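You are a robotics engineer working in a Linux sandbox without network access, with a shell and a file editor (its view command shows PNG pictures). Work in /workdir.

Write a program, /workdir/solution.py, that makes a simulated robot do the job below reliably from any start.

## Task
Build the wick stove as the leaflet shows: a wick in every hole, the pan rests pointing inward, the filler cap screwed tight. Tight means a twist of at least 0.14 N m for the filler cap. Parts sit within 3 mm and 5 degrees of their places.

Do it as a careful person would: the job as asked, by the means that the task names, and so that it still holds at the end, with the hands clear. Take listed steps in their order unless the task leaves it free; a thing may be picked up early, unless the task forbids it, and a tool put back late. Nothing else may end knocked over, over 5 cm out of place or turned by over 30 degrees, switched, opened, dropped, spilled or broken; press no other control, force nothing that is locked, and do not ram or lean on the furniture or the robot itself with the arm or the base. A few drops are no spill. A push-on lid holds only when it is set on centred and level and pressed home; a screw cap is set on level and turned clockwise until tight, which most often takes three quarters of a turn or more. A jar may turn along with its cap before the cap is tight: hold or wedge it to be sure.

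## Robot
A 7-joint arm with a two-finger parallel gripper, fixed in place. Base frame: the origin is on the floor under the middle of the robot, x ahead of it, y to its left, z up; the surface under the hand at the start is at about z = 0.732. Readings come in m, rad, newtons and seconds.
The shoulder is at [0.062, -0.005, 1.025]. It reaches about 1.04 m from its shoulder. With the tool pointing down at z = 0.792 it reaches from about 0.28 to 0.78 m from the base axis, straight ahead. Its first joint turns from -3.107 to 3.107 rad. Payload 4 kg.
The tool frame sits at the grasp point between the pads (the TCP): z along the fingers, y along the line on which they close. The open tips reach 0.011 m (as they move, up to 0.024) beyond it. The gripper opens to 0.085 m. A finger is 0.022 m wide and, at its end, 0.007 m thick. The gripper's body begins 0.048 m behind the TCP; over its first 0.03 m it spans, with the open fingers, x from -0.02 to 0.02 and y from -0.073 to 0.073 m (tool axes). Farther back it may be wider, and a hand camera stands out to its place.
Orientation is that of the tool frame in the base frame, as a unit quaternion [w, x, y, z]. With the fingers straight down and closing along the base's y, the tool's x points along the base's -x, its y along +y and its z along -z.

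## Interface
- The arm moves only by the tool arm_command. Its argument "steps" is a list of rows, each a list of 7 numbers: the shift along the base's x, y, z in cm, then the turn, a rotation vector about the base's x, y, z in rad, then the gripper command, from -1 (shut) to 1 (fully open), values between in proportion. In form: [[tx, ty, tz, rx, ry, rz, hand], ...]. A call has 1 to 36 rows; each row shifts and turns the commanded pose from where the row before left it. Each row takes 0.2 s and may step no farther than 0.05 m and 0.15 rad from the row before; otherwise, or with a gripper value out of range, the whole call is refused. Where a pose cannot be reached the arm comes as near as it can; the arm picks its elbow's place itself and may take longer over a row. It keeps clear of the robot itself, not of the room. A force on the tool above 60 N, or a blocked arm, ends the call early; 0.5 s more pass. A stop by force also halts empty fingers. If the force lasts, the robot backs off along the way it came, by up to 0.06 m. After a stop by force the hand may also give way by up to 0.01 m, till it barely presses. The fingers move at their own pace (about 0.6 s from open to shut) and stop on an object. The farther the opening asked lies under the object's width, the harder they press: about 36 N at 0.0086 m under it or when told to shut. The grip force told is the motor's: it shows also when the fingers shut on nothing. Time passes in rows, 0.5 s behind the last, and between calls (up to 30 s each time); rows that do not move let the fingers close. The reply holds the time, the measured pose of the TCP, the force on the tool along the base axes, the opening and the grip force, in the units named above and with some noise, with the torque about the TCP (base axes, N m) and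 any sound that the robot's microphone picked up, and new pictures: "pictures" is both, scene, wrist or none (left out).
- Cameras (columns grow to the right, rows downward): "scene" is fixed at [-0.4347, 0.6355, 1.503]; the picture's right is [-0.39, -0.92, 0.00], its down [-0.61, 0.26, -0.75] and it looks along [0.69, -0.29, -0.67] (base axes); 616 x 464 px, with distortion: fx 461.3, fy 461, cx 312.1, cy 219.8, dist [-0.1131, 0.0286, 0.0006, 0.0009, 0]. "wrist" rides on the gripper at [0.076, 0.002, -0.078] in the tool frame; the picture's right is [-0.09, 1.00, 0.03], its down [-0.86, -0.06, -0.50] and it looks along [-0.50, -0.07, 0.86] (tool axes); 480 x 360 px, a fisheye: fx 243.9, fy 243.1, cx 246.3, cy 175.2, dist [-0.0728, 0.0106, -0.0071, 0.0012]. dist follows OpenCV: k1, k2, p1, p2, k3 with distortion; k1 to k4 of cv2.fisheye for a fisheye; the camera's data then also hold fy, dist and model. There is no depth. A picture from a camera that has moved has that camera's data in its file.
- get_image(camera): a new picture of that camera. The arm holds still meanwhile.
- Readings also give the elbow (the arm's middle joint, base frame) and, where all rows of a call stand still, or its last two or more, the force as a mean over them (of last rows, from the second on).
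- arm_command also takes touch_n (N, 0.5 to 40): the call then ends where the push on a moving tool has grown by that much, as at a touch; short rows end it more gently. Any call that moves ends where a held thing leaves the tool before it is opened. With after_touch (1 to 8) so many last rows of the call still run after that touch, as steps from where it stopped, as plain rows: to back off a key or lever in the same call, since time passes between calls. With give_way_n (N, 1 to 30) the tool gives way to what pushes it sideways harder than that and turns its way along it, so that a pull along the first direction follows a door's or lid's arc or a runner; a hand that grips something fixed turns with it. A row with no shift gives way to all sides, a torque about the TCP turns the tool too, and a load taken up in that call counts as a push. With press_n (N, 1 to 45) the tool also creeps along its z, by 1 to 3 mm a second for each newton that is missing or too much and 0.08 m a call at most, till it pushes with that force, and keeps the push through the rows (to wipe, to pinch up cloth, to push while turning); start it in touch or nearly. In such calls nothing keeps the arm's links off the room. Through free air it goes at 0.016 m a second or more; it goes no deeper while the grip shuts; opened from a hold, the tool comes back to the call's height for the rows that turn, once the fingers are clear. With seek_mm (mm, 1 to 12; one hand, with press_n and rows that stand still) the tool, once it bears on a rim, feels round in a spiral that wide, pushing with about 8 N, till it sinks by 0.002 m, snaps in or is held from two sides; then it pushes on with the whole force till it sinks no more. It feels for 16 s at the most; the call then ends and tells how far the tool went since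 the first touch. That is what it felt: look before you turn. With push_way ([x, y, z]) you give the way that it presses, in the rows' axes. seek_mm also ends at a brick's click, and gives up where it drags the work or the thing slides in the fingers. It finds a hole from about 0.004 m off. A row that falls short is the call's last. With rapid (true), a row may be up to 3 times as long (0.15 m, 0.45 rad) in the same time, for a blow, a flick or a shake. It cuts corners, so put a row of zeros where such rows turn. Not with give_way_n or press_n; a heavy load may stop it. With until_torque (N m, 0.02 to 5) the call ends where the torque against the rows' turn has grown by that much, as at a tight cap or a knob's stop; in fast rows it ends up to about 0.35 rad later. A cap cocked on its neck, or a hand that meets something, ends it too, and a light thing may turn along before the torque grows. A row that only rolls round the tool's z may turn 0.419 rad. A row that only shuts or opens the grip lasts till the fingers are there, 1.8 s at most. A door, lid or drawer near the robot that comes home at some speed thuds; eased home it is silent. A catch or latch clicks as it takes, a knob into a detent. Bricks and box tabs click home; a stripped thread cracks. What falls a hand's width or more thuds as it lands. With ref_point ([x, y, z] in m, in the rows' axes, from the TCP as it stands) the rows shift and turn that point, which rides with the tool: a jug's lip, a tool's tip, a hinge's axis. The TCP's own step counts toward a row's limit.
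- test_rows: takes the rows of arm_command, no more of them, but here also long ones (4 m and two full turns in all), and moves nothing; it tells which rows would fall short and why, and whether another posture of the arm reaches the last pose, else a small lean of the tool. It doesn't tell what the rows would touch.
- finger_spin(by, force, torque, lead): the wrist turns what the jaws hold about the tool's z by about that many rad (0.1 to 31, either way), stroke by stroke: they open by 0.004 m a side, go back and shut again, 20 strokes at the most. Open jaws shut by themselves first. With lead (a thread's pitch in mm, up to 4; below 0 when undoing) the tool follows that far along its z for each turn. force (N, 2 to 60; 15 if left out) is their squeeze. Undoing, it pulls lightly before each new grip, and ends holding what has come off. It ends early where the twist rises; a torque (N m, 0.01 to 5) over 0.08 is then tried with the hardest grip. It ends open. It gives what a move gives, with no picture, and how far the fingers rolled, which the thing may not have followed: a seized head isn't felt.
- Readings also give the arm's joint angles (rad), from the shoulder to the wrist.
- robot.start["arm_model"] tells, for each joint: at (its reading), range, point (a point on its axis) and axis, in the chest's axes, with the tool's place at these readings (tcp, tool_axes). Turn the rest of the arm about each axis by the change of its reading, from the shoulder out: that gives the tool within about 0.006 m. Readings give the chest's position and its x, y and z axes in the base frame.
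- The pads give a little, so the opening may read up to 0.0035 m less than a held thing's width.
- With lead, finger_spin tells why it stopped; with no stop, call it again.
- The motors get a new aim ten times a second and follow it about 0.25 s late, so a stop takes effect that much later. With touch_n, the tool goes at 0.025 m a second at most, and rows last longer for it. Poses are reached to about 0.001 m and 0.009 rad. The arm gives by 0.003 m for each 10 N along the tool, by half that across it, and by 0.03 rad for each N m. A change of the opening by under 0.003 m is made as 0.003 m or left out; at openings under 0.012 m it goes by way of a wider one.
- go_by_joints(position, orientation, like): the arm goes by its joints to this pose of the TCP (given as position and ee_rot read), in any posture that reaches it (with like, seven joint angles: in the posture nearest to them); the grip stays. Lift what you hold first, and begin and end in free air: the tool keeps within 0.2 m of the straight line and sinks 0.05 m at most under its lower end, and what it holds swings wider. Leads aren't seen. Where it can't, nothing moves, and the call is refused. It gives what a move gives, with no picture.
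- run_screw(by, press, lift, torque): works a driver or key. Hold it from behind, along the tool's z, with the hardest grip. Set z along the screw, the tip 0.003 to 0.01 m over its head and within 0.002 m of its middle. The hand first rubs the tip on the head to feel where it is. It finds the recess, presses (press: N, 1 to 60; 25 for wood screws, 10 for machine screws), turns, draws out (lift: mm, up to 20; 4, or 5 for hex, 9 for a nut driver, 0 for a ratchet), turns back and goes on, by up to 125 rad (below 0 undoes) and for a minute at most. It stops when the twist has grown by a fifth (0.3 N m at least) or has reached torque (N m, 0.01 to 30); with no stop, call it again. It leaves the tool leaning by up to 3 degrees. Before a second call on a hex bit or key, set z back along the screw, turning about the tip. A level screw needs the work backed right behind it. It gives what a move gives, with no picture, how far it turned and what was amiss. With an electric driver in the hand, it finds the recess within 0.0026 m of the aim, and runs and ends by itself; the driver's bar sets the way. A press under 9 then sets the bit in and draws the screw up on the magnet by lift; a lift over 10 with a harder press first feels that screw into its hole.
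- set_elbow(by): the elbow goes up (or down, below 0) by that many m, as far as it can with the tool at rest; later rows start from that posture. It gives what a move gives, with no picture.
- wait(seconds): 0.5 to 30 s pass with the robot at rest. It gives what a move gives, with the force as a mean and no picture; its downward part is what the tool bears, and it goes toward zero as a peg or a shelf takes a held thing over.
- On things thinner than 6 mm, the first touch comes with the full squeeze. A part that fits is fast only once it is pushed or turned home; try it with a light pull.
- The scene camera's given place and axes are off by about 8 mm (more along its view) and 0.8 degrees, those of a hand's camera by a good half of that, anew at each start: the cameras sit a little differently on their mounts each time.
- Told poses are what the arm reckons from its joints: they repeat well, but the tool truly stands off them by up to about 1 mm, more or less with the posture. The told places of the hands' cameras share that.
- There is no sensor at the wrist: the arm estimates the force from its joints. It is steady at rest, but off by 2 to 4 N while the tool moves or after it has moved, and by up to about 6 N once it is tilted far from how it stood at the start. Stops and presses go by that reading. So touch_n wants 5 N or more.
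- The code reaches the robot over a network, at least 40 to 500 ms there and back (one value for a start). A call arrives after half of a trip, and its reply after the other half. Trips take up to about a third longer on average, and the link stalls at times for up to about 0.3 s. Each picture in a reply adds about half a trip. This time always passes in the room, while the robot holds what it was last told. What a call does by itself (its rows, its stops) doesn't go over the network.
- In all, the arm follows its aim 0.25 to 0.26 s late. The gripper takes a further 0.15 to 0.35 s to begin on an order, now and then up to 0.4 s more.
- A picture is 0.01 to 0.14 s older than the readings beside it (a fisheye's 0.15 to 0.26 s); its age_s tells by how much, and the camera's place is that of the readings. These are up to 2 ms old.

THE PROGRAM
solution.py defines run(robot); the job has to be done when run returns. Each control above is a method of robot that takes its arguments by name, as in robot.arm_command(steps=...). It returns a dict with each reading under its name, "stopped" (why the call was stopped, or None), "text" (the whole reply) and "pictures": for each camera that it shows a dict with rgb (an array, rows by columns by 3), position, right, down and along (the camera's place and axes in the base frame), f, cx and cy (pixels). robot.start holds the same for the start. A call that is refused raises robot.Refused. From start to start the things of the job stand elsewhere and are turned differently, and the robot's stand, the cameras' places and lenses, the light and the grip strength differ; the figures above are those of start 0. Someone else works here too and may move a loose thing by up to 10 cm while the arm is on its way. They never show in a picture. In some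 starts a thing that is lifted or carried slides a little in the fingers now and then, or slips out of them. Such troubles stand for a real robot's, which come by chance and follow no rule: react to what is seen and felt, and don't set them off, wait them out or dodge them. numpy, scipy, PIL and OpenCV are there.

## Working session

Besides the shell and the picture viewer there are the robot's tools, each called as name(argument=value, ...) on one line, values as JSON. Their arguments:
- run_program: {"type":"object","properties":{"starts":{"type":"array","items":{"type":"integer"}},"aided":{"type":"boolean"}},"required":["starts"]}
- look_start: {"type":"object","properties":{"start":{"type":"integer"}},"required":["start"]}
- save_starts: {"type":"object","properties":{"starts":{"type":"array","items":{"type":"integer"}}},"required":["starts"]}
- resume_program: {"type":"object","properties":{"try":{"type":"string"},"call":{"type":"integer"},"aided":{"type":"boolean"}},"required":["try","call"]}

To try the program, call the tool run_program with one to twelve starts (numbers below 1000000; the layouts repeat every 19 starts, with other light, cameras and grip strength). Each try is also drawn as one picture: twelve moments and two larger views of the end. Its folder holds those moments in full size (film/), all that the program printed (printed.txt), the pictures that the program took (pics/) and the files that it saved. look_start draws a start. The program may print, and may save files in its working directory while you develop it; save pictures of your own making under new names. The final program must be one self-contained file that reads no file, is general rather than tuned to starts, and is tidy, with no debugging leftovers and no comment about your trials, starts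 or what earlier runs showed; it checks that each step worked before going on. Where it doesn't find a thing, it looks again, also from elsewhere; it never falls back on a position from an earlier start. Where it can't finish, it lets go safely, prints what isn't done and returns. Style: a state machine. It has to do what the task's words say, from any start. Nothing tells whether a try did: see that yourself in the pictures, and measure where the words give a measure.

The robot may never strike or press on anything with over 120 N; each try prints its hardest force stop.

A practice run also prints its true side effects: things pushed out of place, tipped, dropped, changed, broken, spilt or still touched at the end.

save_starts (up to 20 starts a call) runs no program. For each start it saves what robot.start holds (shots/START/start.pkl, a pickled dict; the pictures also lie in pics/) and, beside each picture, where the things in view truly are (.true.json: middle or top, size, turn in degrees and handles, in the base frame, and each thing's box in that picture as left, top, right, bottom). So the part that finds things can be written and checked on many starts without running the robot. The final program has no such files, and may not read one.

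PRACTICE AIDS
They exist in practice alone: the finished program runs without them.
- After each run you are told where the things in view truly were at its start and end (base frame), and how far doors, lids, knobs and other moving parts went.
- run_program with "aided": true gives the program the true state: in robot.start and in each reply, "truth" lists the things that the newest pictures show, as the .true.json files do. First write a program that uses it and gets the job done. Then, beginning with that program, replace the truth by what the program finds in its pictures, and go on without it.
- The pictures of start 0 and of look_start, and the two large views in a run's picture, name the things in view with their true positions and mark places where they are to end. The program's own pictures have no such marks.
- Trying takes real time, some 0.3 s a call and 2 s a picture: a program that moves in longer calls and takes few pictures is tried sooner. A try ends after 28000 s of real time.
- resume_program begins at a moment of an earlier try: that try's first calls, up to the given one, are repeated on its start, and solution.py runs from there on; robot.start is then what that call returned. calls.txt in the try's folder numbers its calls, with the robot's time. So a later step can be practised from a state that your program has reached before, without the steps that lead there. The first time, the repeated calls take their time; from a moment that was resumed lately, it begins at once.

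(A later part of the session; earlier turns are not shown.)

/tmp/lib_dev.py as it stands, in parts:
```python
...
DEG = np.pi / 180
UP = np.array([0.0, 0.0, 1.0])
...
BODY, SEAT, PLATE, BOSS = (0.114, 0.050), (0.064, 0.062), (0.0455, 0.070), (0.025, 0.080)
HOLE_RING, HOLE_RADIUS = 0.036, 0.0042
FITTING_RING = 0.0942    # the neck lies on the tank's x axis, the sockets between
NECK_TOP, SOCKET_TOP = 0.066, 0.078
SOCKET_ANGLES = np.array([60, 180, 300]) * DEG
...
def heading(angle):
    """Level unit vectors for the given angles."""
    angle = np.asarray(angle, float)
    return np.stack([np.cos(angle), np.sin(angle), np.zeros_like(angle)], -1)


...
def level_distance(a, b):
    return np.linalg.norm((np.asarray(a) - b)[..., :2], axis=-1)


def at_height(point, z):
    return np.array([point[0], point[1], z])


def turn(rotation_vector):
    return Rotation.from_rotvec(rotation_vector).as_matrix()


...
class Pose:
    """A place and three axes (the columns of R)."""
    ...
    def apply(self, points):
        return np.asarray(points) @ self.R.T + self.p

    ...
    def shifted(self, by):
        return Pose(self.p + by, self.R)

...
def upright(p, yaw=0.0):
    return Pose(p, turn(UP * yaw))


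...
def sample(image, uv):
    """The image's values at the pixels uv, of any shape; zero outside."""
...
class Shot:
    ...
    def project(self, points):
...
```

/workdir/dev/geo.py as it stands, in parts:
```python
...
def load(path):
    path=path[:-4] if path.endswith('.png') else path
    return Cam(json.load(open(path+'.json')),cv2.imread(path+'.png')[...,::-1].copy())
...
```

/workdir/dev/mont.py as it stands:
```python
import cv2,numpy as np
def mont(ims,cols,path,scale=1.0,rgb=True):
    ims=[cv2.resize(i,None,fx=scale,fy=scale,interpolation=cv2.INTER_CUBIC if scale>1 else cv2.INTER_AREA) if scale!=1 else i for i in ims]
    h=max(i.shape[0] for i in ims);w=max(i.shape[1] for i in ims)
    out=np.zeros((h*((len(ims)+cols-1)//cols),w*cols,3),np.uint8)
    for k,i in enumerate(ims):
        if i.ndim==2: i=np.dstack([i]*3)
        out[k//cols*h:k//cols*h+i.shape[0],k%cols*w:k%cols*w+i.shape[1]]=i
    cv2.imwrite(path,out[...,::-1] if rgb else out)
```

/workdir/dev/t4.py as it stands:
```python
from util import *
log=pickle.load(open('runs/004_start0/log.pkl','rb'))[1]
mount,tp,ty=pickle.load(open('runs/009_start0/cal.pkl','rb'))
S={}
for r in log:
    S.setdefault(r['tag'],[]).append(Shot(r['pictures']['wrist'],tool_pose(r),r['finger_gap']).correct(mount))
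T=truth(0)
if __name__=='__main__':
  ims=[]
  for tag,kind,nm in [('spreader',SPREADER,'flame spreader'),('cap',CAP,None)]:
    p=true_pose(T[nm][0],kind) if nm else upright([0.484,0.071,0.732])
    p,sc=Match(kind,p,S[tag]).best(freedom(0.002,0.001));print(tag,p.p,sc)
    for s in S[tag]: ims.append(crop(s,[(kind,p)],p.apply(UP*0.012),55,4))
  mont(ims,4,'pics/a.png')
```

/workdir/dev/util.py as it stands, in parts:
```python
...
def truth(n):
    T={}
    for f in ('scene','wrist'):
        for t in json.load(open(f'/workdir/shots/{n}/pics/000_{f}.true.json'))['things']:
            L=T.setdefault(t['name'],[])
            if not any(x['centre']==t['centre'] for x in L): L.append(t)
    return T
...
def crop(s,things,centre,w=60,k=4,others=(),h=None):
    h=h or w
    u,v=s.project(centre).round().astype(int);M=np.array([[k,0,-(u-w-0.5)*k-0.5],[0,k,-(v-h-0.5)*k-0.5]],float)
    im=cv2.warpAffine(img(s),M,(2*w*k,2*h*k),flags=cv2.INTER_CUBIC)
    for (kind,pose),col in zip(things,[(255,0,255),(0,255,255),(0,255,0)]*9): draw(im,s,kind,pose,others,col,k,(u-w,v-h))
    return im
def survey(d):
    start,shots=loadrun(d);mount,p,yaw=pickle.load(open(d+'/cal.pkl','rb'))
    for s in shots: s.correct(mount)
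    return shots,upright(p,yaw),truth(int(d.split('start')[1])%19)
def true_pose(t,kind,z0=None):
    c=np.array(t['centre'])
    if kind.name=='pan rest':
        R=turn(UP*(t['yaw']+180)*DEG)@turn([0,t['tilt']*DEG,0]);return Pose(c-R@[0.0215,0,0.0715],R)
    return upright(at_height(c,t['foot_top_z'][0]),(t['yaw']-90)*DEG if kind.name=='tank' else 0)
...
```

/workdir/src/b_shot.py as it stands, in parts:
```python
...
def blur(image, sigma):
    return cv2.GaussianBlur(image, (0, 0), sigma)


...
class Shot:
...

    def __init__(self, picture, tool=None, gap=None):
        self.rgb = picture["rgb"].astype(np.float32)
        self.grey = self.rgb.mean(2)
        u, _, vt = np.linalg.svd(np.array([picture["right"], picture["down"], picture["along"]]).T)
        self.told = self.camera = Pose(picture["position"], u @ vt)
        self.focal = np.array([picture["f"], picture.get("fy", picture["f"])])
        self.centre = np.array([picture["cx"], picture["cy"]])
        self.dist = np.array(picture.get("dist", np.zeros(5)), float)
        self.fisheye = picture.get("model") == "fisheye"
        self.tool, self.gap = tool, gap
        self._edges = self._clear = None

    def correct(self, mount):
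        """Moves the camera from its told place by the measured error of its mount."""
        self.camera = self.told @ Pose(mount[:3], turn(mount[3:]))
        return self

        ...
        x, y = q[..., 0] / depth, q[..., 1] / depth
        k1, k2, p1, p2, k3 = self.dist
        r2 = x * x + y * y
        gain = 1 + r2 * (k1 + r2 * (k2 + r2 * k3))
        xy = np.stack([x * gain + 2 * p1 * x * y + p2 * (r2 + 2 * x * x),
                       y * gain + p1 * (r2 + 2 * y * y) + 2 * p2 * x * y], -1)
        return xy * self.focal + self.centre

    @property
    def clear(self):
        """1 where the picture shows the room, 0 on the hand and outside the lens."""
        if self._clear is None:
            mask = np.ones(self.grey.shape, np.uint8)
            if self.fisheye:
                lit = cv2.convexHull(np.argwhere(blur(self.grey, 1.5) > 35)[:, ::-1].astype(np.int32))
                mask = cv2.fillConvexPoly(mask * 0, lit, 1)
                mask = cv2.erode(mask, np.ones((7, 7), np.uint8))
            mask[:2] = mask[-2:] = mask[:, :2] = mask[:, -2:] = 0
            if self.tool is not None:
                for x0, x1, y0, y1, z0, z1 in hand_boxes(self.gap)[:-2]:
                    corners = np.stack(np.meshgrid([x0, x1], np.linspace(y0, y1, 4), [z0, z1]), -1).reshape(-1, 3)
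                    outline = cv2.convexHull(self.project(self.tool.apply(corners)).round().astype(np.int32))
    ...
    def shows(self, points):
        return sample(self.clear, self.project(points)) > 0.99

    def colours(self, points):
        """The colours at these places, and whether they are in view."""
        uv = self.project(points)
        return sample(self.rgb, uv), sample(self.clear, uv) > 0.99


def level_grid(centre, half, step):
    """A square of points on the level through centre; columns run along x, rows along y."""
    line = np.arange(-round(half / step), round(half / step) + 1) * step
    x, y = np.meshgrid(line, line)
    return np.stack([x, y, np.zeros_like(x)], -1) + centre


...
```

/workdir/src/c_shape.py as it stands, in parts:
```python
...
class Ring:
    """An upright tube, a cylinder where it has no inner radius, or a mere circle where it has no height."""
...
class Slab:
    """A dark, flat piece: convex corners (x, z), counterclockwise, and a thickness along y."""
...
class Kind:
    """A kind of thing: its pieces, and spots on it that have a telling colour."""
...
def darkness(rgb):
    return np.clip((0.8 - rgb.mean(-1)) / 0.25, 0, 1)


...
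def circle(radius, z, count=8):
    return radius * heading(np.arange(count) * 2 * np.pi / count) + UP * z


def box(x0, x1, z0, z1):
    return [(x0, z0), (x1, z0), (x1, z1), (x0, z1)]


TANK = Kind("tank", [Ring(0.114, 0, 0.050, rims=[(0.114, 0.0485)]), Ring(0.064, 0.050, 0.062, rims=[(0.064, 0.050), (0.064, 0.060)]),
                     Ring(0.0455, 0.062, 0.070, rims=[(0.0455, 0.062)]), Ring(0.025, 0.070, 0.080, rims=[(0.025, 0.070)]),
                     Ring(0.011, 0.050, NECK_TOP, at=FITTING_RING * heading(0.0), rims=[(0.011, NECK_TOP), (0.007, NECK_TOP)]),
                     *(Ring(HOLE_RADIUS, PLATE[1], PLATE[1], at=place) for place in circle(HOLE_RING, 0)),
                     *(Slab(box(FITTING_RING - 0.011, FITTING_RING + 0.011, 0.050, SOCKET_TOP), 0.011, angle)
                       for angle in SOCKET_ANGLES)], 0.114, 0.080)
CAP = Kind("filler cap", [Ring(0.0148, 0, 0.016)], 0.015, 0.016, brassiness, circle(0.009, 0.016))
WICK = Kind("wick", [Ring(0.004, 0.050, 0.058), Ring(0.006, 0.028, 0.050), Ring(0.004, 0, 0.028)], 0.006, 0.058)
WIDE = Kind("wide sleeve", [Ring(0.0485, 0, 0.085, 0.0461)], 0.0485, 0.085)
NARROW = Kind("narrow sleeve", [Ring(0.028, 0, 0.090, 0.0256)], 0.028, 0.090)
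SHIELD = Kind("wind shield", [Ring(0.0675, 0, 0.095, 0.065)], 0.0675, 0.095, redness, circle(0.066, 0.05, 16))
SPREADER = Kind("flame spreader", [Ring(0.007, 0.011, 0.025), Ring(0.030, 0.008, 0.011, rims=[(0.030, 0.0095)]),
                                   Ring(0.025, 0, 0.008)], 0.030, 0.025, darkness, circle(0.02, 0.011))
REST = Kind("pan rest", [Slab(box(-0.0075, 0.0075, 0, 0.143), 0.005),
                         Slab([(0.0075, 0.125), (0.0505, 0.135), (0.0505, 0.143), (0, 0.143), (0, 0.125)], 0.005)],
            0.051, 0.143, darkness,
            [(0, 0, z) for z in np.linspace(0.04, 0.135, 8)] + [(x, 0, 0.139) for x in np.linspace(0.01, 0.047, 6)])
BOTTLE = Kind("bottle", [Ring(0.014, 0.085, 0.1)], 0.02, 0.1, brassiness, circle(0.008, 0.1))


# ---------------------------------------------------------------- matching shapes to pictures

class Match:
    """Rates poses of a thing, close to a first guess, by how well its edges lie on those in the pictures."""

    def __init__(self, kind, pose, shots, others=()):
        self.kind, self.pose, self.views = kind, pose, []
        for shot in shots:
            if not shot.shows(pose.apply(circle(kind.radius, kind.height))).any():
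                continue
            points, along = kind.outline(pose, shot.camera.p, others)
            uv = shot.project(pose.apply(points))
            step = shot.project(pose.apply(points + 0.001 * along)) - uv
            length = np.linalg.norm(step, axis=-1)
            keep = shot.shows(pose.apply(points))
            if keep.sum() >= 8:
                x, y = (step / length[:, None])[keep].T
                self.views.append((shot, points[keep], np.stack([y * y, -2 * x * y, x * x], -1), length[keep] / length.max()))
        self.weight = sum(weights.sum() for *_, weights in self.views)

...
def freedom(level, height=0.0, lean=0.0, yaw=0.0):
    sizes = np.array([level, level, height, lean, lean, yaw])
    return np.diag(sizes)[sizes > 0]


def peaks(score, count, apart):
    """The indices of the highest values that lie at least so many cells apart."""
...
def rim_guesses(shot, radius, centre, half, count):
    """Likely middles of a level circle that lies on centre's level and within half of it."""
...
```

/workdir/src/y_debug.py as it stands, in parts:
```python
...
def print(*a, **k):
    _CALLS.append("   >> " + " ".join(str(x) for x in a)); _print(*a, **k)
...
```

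View /workdir/pics/a.png

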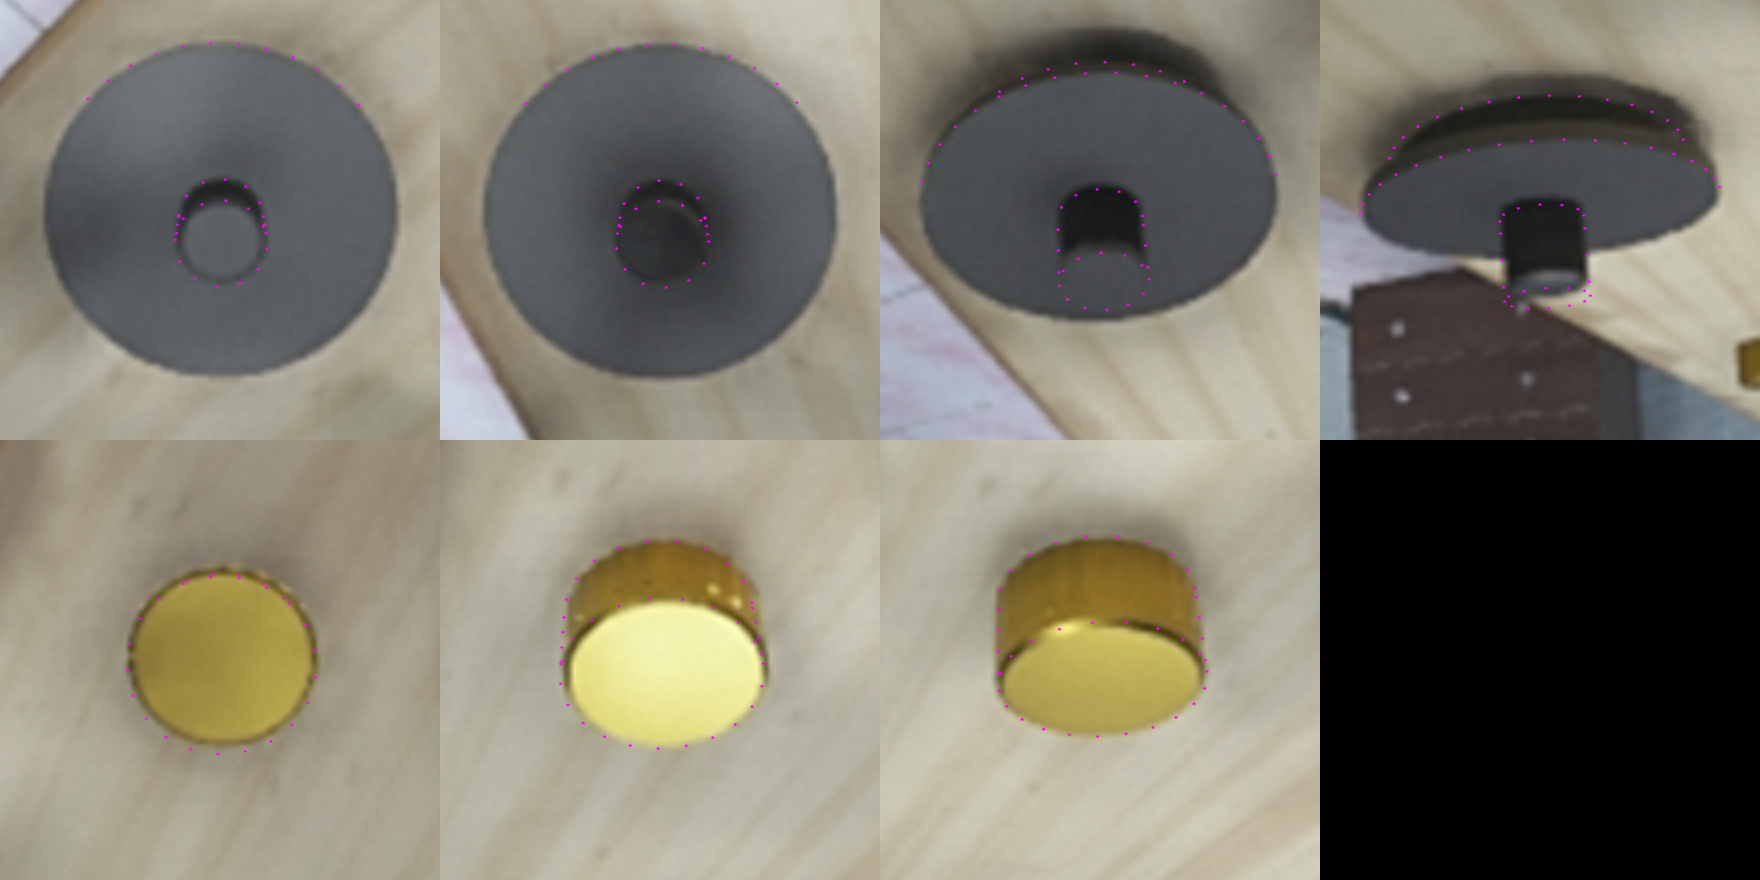

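```bash
cd /workdir; cat > dev/t5.py <<'E'
from t4 import *
def rz(shots,c,rs,zs):
    a=np.linspace(0,2*np.pi,72,endpoint=False)
    P=c+rs[None,:,None,None]*heading(a)+zs[:,None,None,None]*UP
    tot=0
    for s in shots:
        uv=s.project(P);d=s.project(P+0.001*heading(a+np.pi/2))-uv;d/=np.linalg.norm(d,axis=-1,keepdims=True)
        t=sample(s.edges,uv);x,y=d[...,0],d[...,1]
        st=2*(t[...,0]*y*y-2*x*y*t[...,1]+x*x*t[...,2])-t[...,0]-t[...,2]
        tot=tot+np.sqrt(np.maximum(st,0)).mean(-1)
    return tot/len(shots)
from scipy.ndimage import maximum_filter
for tag,c,rr,zz in [('cap',(0.4843,0.0707),(0.01,0.018),(-0.003,0.02)),('spreader',(0.3178,0.2001),(0.004,0.033),(-0.003,0.03)),('narrow',(-0.0320,0.568),(0.022,0.032),(0.08,0.095)),('wide',(0.702,0.289),(0.042,0.052),(0.075,0.09)),('shield',(0.251,0.662),(0.06,0.072),(0.085,0.1)),('tank',(0.4029,0.4238),(0.02,0.12),(0.0,0.085))]:
    rs=np.arange(*rr,0.00025);zs=np.arange(*zz,0.0005 if tag!='tank' else 0.001)
    best=None
    for dx in ([-.0005,0,.0005] if tag!='tank' else [0]):
      for dy in ([-.0005,0,.0005] if tag!='tank' else [0]):
        M=rz(S[tag],np.array([c[0]+dx,c[1]+dy,0.7328]),rs,zs)
        if best is None or M.max()>best[0].max(): best=M,dx,dy
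    M=best[0];pk=np.argwhere((M==maximum_filter(M,3))&(M>0.25))
    pk=sorted(pk,key=lambda i:-M[tuple(i)])[:12]
    print(tag,best[1:],[(round(rs[j]*1000,2),round(zs[i]*1000,1),round(float(M[i,j]),2)) for i,j in pk])
E
python3 dev/t5.py
```

```text
cap (0, 0) [(14.25, 15.0, 0.63), (15.5, 0.5, 0.46), (15.75, 6.5, 0.39), (14.5, 5.0, 0.33)]
spreader (0, 0) [(29.75, 10.5, 0.72), (7.0, 11.0, 0.46), (7.25, 23.5, 0.38), (6.0, 23.5, 0.37), (8.0, 18.5, 0.34), (32.0, 5.0, 0.32), (32.75, 2.5, 0.32), (6.75, 27.0, 0.32), (29.75, 0.0, 0.31), (6.25, 29.0, 0.31)]
narrow (0, 0) [(26.0, 90.0, 0.72), (27.0, 82.0, 0.32), (25.25, 83.5, 0.31), (29.75, 81.5, 0.29), (30.75, 80.0, 0.27), (22.0, 86.0, 0.26)]
wide (0.0005, 0.0005) [(47.0, 84.5, 0.75)]
shield (0, 0.0005) [(66.5, 95.0, 0.79)]
tank (0, 0) [(62.5, 60.0, 0.8), (114.5, 47.0, 0.6), (114.0, 48.0, 0.59), (22.75, 79.0, 0.58), (25.0, 71.0, 0.52), (25.25, 78.0, 0.52), (43.5, 69.0, 0.5), (45.75, 68.0, 0.49), (46.0, 62.0, 0.47), (45.0, 72.0, 0.47), (110.25, 52.0, 0.44), (21.75, 66.0, 0.29)]
```

```bash
cd /workdir; python3 - <<'E'
s=open('src/c_shape.py').read()
a=s.index('TANK = Kind(');b=s.index('# ---------------------------------------------------------------- matching')
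s=s[:a]+'''TANK = Kind("tank", [
    Ring(0.114, 0, 0.050, rims=[(0.114, 0.0485)]),
    Ring(0.0625, 0.050, 0.061, rims=[(0.0625, 0.061), (0.0645, 0.050)]),
    Ring(0.0435, 0.061, 0.070, rims=[(0.0435, 0.070), (0.046, 0.062)]),
    Ring(0.0228, 0.070, 0.080, rims=[(0.0228, 0.080), (0.0252, 0.071)]),
    Ring(0.011, 0.050, NECK_TOP, at=FITTING_RING * heading(0.0), rims=[(0.011, NECK_TOP), (0.007, NECK_TOP)]),
    *(Ring(HOLE_RADIUS, PLATE[1], PLATE[1], at=place) for place in circle(HOLE_RING, 0)),
    *(Slab(box(FITTING_RING - 0.011, FITTING_RING + 0.011, 0.050, SOCKET_TOP), 0.011, a) for a in SOCKET_ANGLES)],
    0.114, 0.080)
CAP = Kind("filler cap", [Ring(0.015, 0, 0.015, rims=[(0.0143, 0.016), (0.015, 0)])], 0.015, 0.016,
           brassiness, circle(0.009, 0.016))
WICK = Kind("wick", [Ring(0.004, 0.050, 0.058), Ring(0.006, 0.028, 0.050), Ring(0.004, 0, 0.028)], 0.006, 0.058)
WIDE = Kind("wide sleeve", [Ring(0.0485, 0, 0.085, 0.0461)], 0.0485, 0.085)
NARROW = Kind("narrow sleeve", [Ring(0.028, 0, 0.090, 0.0256)], 0.028, 0.090)
SHIELD = Kind("wind shield", [Ring(0.0675, 0, 0.095, 0.065)], 0.0675, 0.095, redness, circle(0.066, 0.05, 16))
SPREADER = Kind("flame spreader", [Ring(0.007, 0.011, 0.0245), Ring(0.030, 0.008, 0.011), Ring(0.025, 0, 0.008)],
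                0.030, 0.025, darkness, circle(0.02, 0.011))
REST = Kind("pan rest", [Slab(box(-0.0075, 0.0075, 0, 0.143), 0.005),
                         Slab([(0.0075, 0.125), (0.0505, 0.135), (0.0505, 0.143), (0, 0.143), (0, 0.125)], 0.005)],
            0.051, 0.143, darkness,
            [(0, 0, z) for z in np.linspace(0.04, 0.135, 8)] + [(x, 0, 0.139) for x in np.linspace(0.01, 0.047, 6)])
BOTTLE = Kind("bottle", [Ring(0.014, 0.085, 0.1)], 0.02, 0.1, brassiness, circle(0.008, 0.1))


'''+s[b:]
open('src/c_shape.py','w').write(s)
E
cat > dev/t6.py <<'E'
from t4 import *
print([round((pickle.load(open(d+'/cal.pkl','rb'))[1][2]-truth(int(d.split('start')[1]))['stove tank'][0]['foot_top_z'][0])*1000,1) for d in sorted(glob.glob('runs/00[89]*'))])
ims=[]
P=[]
for t in T['pan rest']:
    p,sc=Match(REST,true_pose(t,REST),S['rest']).best(freedom(0.002,0.001,0.02,0.03),rounds=14);P.append(p);print(p.apply([0.0215,0,0.0715]),p.yaw/DEG,p.R[:,2],sc)
for i in (0,2,5): ims.append(crop(S['rest'][i],[(REST,p) for p in P],P[1].apply(UP*0.09),100,3))
p,sc=Match(TANK,upright(tp,ty),S['tank']).best(freedom(0.001,0.001,0,0.01));print(p.p,p.yaw-ty,sc)
for i in (0,4,9): ims.append(crop(S['tank'][i],[(TANK,p)],p.apply(UP*0.06),150,2))
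mont(ims,3,'pics/a.png')
E
python3 dev/t6.py
```

```text
[0.4, 0.4, 0.1, 0.5, 0.8, -0.5, 0.0, 0.0, 0.0, -0.5, -0.4, -1.4]
[0.5273 0.2829 0.8095] 3.776158854442408 [ 0.0252 -0.012   0.9996] 0.6148104768705371
[0.5307 0.2269 0.8094] 3.4837553387649907 [0.0238 0.0053 0.9997] 0.6187386435714864
[0.5338 0.1714 0.8094] 3.3716817350713804 [0.0277 0.0137 0.9995] 0.6555090510156858
[0.4029 0.4238 0.7324] 6.233097220254002e-05 0.6533442505835133
```

View /workdir/pics/a.png

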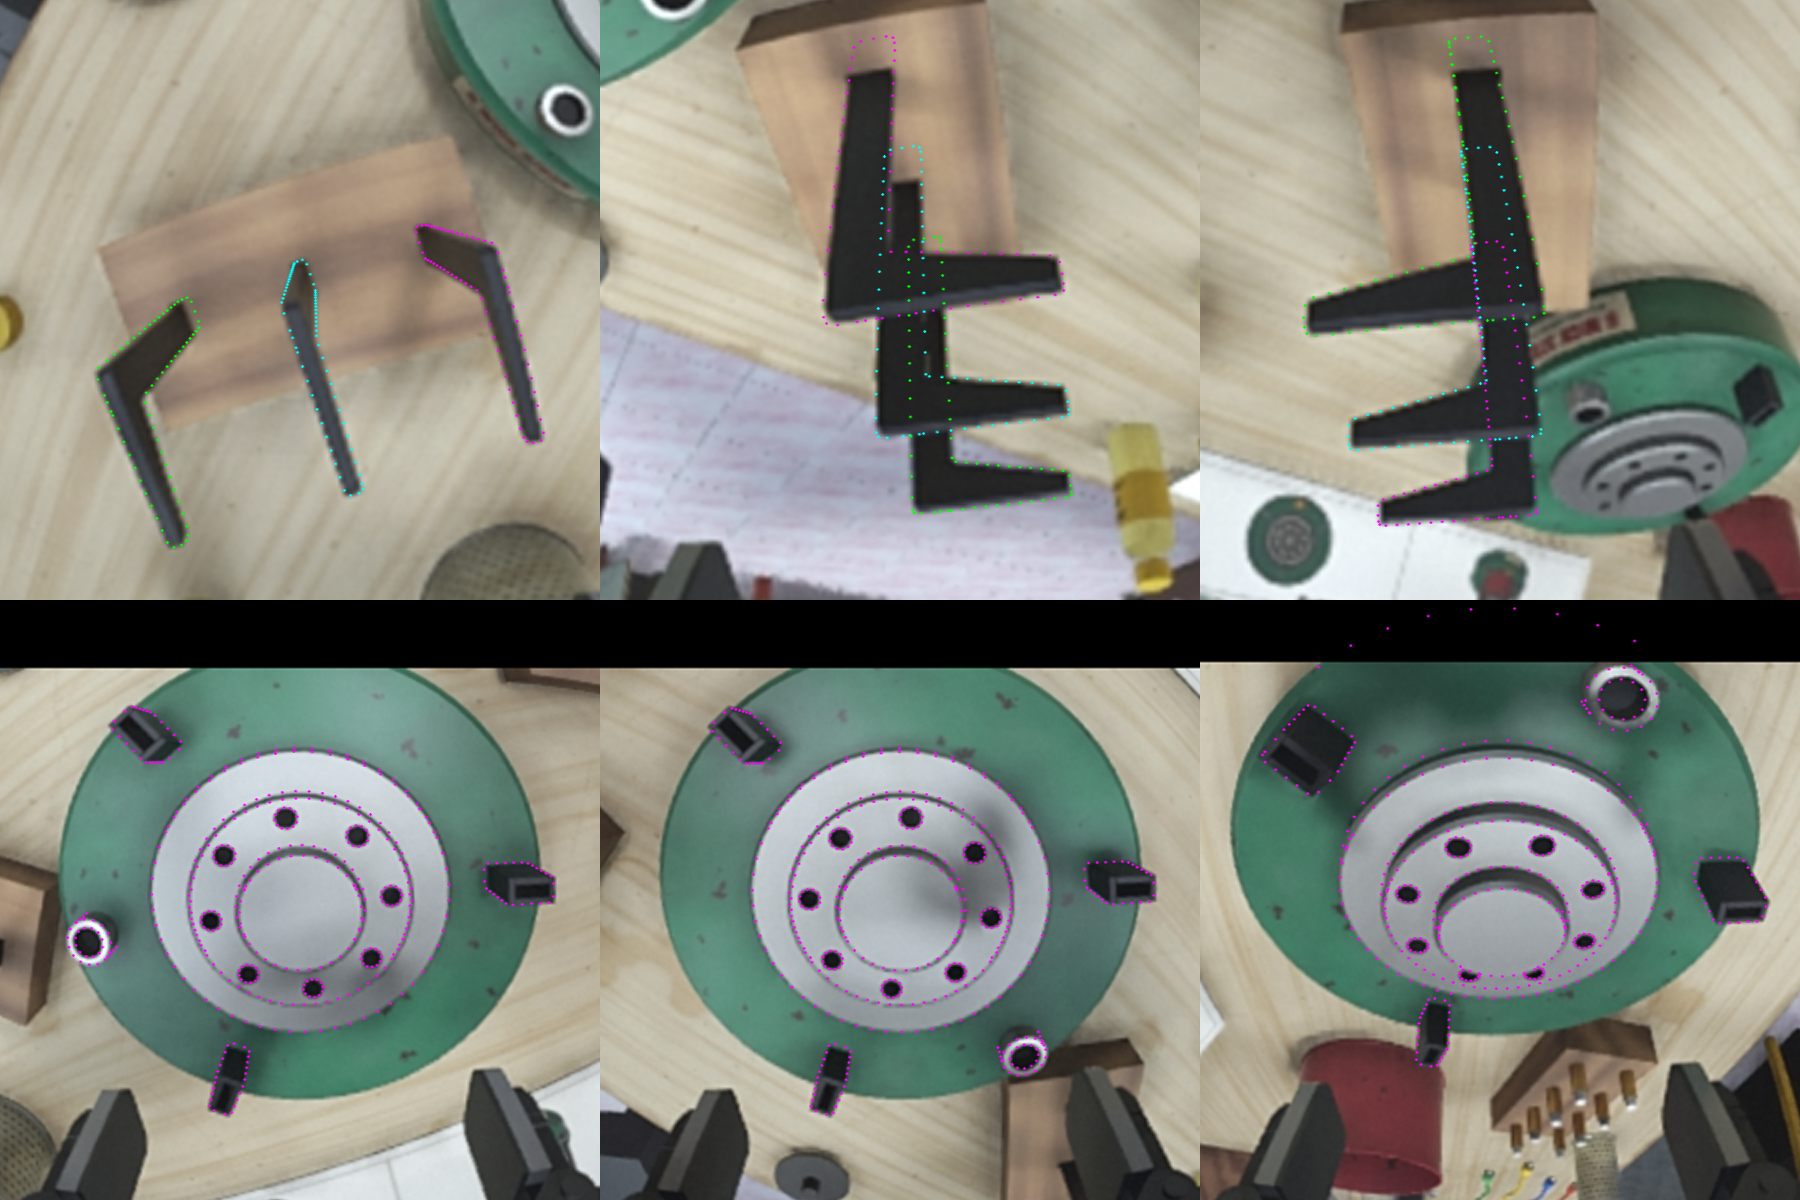

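```bash
cd /workdir; python3 - <<'E'
s=open('src/c_shape.py').read()
s=s.replace("Ring(0.114, 0, 0.050, rims=[(0.114, 0.0485)])","Ring(0.114, 0, 0.0485, rims=[(0.114, 0.0485)])")
s=s.replace('''    def __init__(self, kind, pose, shots, others=()):''','''    def __init__(self, kind, pose, shots, others=(), floor=0.0):''')
s=s.replace("keep = shot.shows(pose.apply(points))\n","keep = shot.shows(pose.apply(points)) & (pose.apply(points)[:, 2] > floor)\n")
open('src/c_shape.py','w').write(s)
E
cat > src/d_find.py <<'E'
# ---------------------------------------------------------------- finding things

def tint_of(kind, pose, shots):
    """How well the colours on the thing agree with its kind, from 0 to 1."""
    if kind.tint is None:
        return 1.0
    values = [kind.tint(rgb / shot.grey_level)[seen] for shot in shots for rgb, seen in [shot.colours(pose.apply(kind.spots))]]
    return np.concatenate(values + [[0.5]]).mean()


def round_guesses(kind, shots, centre, half, count):
    """Poses at which a round thing may stand, on centre's level."""
    guesses = []
    for shot in shots:
        middle, span = (centre, half) if half < 0.3 else (at_height(shot.camera.p, centre[2]), 0.33)
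        guesses += rim_guesses(shot, kind.rim, middle + UP * kind.height, span, count)
    guesses.sort(key=lambda guess: -guess[0])
    kept = []
    for _, place in guesses:
        if all(level_distance(place, pose.p) > 0.004 for pose in kept):
            kept.append(upright(place - UP * kind.height))
    return kept


def rest_guesses(shots, centre, half, count):
    """Poses at which a pan rest may stand: a thin, dark post with a dark arm at its top."""
    thin = []
    for shot in shots:
        dark = darkness(shot.rgb / shot.grey_level).astype(np.float32)
        thin.append(blur(dark - cv2.morphologyEx(dark, cv2.MORPH_OPEN, np.ones((41, 41), np.uint8)), 1.0))

    def votes(points):
        total = seen = 0
        for shot, image in zip(shots, thin):
            uv = shot.project(points)
            weight = sample(shot.clear, uv) * (level_distance(points, shot.camera.p) < 0.35)
            total, seen = total + (sample(image, uv) * weight).mean(-1), seen + weight.mean(-1)
        return total / (seen + 0.3)

    step = 0.003
    grid = level_grid(centre, half, step)
    posts = votes(grid[..., None, :] + UP * np.linspace(0.04, 0.135, 5)[:, None])
    yaws = np.arange(0, 360, 5) * DEG
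    leaning = np.array([turn(UP * yaw) @ turn([0, 1.5 * DEG, 0]) for yaw in yaws])
    guesses = []
    for index in peaks(posts, count, 0.02 / step):
        feet = level_grid(grid[index], 0.008, 0.002).reshape(-1, 1, 1, 3)
        score = votes(feet + REST.spots @ leaning.transpose(0, 2, 1))
        i, j = np.unravel_index(score.argmax(), score.shape)
        guesses.append(Pose(feet[i, 0, 0], leaning[j]))
    return guesses
E
python3 - <<'E'
s=open('/workdir/src/b_shot.py').read()
s=s.replace('''    def __init__(self, picture, tool=None, gap=None):
        self.rgb = picture["rgb"].astype(np.float32)''','''    def __init__(self, picture, tool=None, gap=None, white=(1, 1, 1)):
        self.rgb = (picture["rgb"] / np.asarray(white)).astype(np.float32)''')
s=s.replace('''    @property
    def edges(self):''','''    @property
    def grey_level(self):
        return np.median(self.grey[self.clear > 0])

    @property
    def edges(self):''')
open('/workdir/src/b_shot.py','w').write(s)
s=open('/workdir/dev/util.py').read()
s=s.replace('''    for s in shots: s.correct(mount)
    return shots,upright(p,yaw)''','''    for s in shots: s.correct(mount)
    tank=upright(p,yaw)
    white=np.median(np.concatenate([s.colours(tank.apply(circle(0.055,0.062,36)))[0] for s in shots[:8]]),0);white/=white.mean()
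    for s in shots: s.rgb/=white
    return shots,upright(p,yaw)''')
open('/workdir/dev/util.py','w').write(s)
E
cat > dev/t7.py <<'E'
from util import *
for k,r in [(CAP,.0143),(WICK,.004),(WIDE,.047),(NARROW,.0265),(SHIELD,.0665),(SPREADER,.03),(BOTTLE,.014)]: k.rim=r
SPREADER.rimz=0.011
for d in sorted(glob.glob('runs/00[89]*'))[int(sys.argv[1])::int(sys.argv[2])]:
    shots,tank,T=survey(d);sv=shots[8:];z0=tank.p[2];print(d)
    for nm,kind,foot,floor,cnt in [('wind shield',SHIELD,0,0,2),('wide flame sleeve',WIDE,0,0,3),('narrow flame sleeve',NARROW,0,0,3),('flame spreader',SPREADER,0,0,3),('filler cap',CAP,0,0,4),('b',BOTTLE,0,0,4),('stove wick',WICK,0.006,0.034,10),('pan rest',REST,0.0045,0.032,8)]:
        t0=time.time();c=at_height(tank.p,z0+foot)
        if kind is SPREADER: G=[g.shifted(UP*0.014) for g in round_guesses(kind,sv,c-UP*0.014,0.55,cnt)]
        else: G=rest_guesses(sv,c,0.55,cnt) if kind is REST else round_guesses(kind,sv,c,0.55,cnt)
        t1=time.time();R=[]
        for g in G:
            near=[s for s in sv if level_distance(s.camera.p,g.p)<0.3]
            m=Match(kind,g,near,(),z0+floor-0.001)
            if not m.views: continue
            p,sc=m.best(freedom(0.0015,0,0.01 if kind is REST else 0,0.05 if kind is REST else 0),rounds=5,count=64)
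            e=min([level_distance(true_pose(t,kind).p,p.p) for t in T.get(nm,[])]+[9])
            if all(level_distance(p.p,q[3].p)>0.005 or q[0]<sc for q in R):
                R=[q for q in R if level_distance(p.p,q[3].p)>0.005]+[(sc,tint_of(kind,p,near),e,p,len(m.views))]
        R.sort(key=lambda r:-r[0]*(0.5+0.5*r[1]))
        n={'stove wick':11,'pan rest':5,'b':5}.get(nm,3)
        print(f"  {kind.name:14s} {len(G):2d} {t1-t0:.1f}+{time.time()-t1:.1f}s",' '.join(f"{'*' if r[2]<0.005 else ''}{r[0]:.2f}"+(f"/{r[1]:.1f}" if kind.tint else '')+f"v{r[4]}" for r in R[:n]))
E
export OMP_NUM_THREADS=1; python3 dev/t7.py 0 4 > /tmp/a.txt & python3 dev/t7.py 1 4 > /tmp/b.txt; wait; cat /tmp/a.txt /tmp/b.txt
```

```text
runs/008_start15
  wind shield    13 0.7+0.3s *0.66/0.8v4 0.24/0.0v3 0.21/0.0v2
  wide sleeve    23 0.4+0.3s *0.59v3 0.26v4 0.25v3
  narrow sleeve  24 0.4+0.2s *0.50v3 0.28v2 0.28v2
  flame spreader 21 0.4+0.3s *0.63/1.0v3 0.50/1.0v2 0.40/0.7v3
  filler cap     30 0.3+0.2s 0.62/1.0v3 0.42/0.9v3 0.38/0.5v2
  bottle         30 0.3+0.2s 0.44/1.0v2 0.41/1.0v3 0.38/1.0v2 0.59/0.1v1 0.29/0.5v2
  wick           57 1.2+0.5s *0.52v3 *0.52v4 *0.50v4 *0.50v3 *0.50v3 *0.46v3 *0.43v4 0.39v2 0.38v2 0.37v3 0.36v1
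  pan rest        8 1.1+0.1s 0.24/0.9v1 0.22/1.0v2 0.21/0.9v2 0.19/0.9v2 0.18/1.0v2
runs/009_start0
  wind shield    14 0.6+0.2s *0.60/0.8v3 0.24/0.0v3 0.21/0.0v2
  wide sleeve    23 0.4+0.3s *0.55v3 0.27v3 0.25v4
  narrow sleeve  23 0.4+0.3s *0.52v2 0.32v1 0.29v2
  flame spreader 19 0.4+0.2s *0.63/0.9v3 0.46/0.9v2 0.37/0.9v2
  filler cap     30 0.3+0.2s 0.62/0.9v4 0.34/0.5v2 0.31/0.6v3
  bottle         31 0.3+0.2s 0.41/1.0v2 0.36/1.0v3 0.36/0.9v3 0.56/0.1v1 0.30/0.5v2
  wick           61 1.2+0.5s *0.52v3 *0.51v2 *0.50v3 *0.50v3 *0.49v3 *0.48v3 *0.48v3 *0.46v2 0.42v2 0.36v3 0.35v3
  pan rest        8 1.1+0.1s *0.67/1.0v3 *0.60/1.0v3 *0.59/1.0v3 0.32/0.9v2 0.28/0.9v2
runs/009_start16
  wind shield    14 0.6+0.3s *0.62/0.7v3 0.23/0.0v3 0.20/0.0v2
  wide sleeve    22 0.4+0.3s *0.59v3 0.28v3 0.26v3
  narrow sleeve  22 0.4+0.2s *0.52v3 0.31v1 0.27v2
  flame spreader 20 0.4+0.3s *0.63/1.0v4 0.50/1.0v2 0.30/0.9v1
  filler cap     30 0.3+0.2s 0.59/0.7v3 0.33/0.8v3 0.33/0.5v2
  bottle         31 0.3+0.2s 0.44/0.9v2 0.37/1.0v2 0.36/1.0v3 0.57/0.1v1 0.37/0.1v1
  wick           58 1.2+0.4s *0.50v3 *0.50v3 *0.48v3 *0.46v3 *0.44v3 *0.42v3 *0.40v3 0.31v3 0.31v3 0.31v3 0.31v1
  pan rest        8 1.1+0.1s *0.72/1.0v3 *0.71/1.0v4 *0.68/1.0v3 0.35/0.9v2 0.31/1.0v2
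runs/008_start2
  wind shield    15 0.7+0.3s *0.67/0.8v2 0.22/0.0v3 0.22/0.0v3
  wide sleeve    22 0.4+0.3s *0.61v3 0.33v2 0.30v2
  narrow sleeve  23 0.4+0.3s *0.60v2 0.36v1 0.30v2
  flame spreader 20 0.4+0.2s *0.64/1.0v4 0.55/0.9v1 0.31/0.6v2
  filler cap     31 0.3+0.1s 0.63/1.0v3 0.41/0.9v3 0.28/0.9v1
  bottle         32 0.3+0.2s 0.36/1.0v2 0.30/0.5v2 0.26/0.7v2 0.39/0.1v1 0.26/0.5v2
  wick           61 1.2+0.5s *0.56v2 *0.55v3 *0.53v2 *0.52v3 *0.52v3 *0.49v3 *0.49v2 *0.48v2 0.46v2 0.43v2 0.39v2
  pan rest        8 1.1+0.1s *0.76/1.0v3 *0.72/1.0v2 *0.71/1.0v3 0.25/1.0v1 0.17/1.0v2
runs/009_start1
  wind shield    14 0.6+0.3s *0.66/0.9v3 0.23/0.0v2 0.21/0.0v2
  wide sleeve    23 0.4+0.3s *0.62v2 0.27v3 0.25v1
  narrow sleeve  24 0.4+0.2s *0.47v2 0.26v2 0.24v2
  flame spreader 22 0.4+0.3s *0.60/0.9v4 0.31/0.7v2 0.27/0.8v2
  filler cap     31 0.3+0.2s 0.64/0.9v4 0.34/0.7v3 0.31/0.7v3
  bottle         30 0.3+0.2s 0.38/1.0v3 0.37/1.0v3 0.37/1.0v2 0.27/0.5v2 0.25/0.6v2
  wick           58 1.3+0.4s *0.57v3 *0.54v3 *0.54v2 *0.53v3 *0.52v3 *0.49v3 *0.47v3 *0.45v3 0.41v2 0.40v2 0.38v2
  pan rest        8 1.0+0.1s *0.69/1.0v3 0.26/0.9v2 0.22/1.0v2 0.22/0.9v2 0.20/1.0v2
runs/009_start3
  wind shield    14 0.6+0.3s *0.62/0.8v3 0.24/0.0v3 0.23/0.0v3
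  wide sleeve    23 0.4+0.3s *0.58v3 0.29v3 0.29v3
  narrow sleeve  23 0.4+0.3s *0.57v2 0.28v2 0.26v3
  flame spreader 22 0.4+0.2s *0.64/1.0v3 0.55/0.9v1 0.49/0.9v1
  filler cap     30 0.3+0.2s 0.62/1.0v3 0.34/0.9v3 0.35/0.5v2
  bottle         31 0.3+0.2s 0.47/0.8v2 0.41/1.0v2 0.37/1.0v3 0.24/0.5v2 0.25/0.4v2
  wick           58 1.2+0.5s *0.52v3 *0.51v3 *0.50v3 *0.49v4 *0.47v3 *0.46v4 *0.44v3 0.44v3 *0.42v4 0.39v1 0.38v2
  pan rest        8 1.1+0.1s *0.68/1.0v4 0.38/1.0v1 0.23/1.0v2 0.23/1.0v3 0.21/0.9v2
```

```bash
cd /workdir; cat > dev/t8.py <<'E'
from util import *
BOTTLE.rim=0.014
ims=[]
for d in ['runs/009_start0','runs/008_start7','runs/009_start16']:
    shots,tank,T=survey(d);sv=shots[8:];z0=tank.p[2]
    K=Kind('b',[Ring(0.014,0.0999,0.1,rims=[(0.014,0.1)])],0.02,0.1,brassiness,circle(0.008,0.1));K.rim=0.014
    R=[]
    for g in round_guesses(K,sv,at_height(tank.p,z0),0.55,4):
        near=[s for s in sv if level_distance(s.camera.p,g.p)<0.3]
        m=Match(K,g,near)
        if len(m.views)>1:
            p,sc=m.best(freedom(0.003,0.006),rounds=10,caution=0)
            if tint_of(K,p,near)>0.7 and all(level_distance(p.p,q.p)>0.01 for q in R): R.append(p);print(d,p.p-UP*z0,round(sc,2))
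    for p in R[:2]:
        for s in sv[:3]: ims.append(crop(s,[(K,p),(Kind('c',[Ring(0.02,-p.p[2]+z0,0.07)],0.02,0.1),p)],p.apply(UP*0.06),50,3))
mont(ims,6,'pics/a.png')
E
python3 dev/t8.py
```

```text
runs/009_start0 [0.6735 0.1236 0.0059] 0.48
runs/009_start0 [ 0.6331 -0.0334  0.0057] 0.52
runs/009_start0 [0.7479 0.1698 0.0056] 0.51
runs/008_start7 [0.7249 0.1781 0.0078] 0.5
runs/008_start7 [0.5581 0.0024 0.008 ] 0.52
runs/008_start7 [0.6888 0.1039 0.0037] 0.48
runs/009_start16 [ 0.6478 -0.0999  0.0098] 0.58
runs/009_start16 [0.7482 0.0207 0.0067] 0.55
runs/009_start16 [0.8556 0.0307 0.0082] 0.47
```

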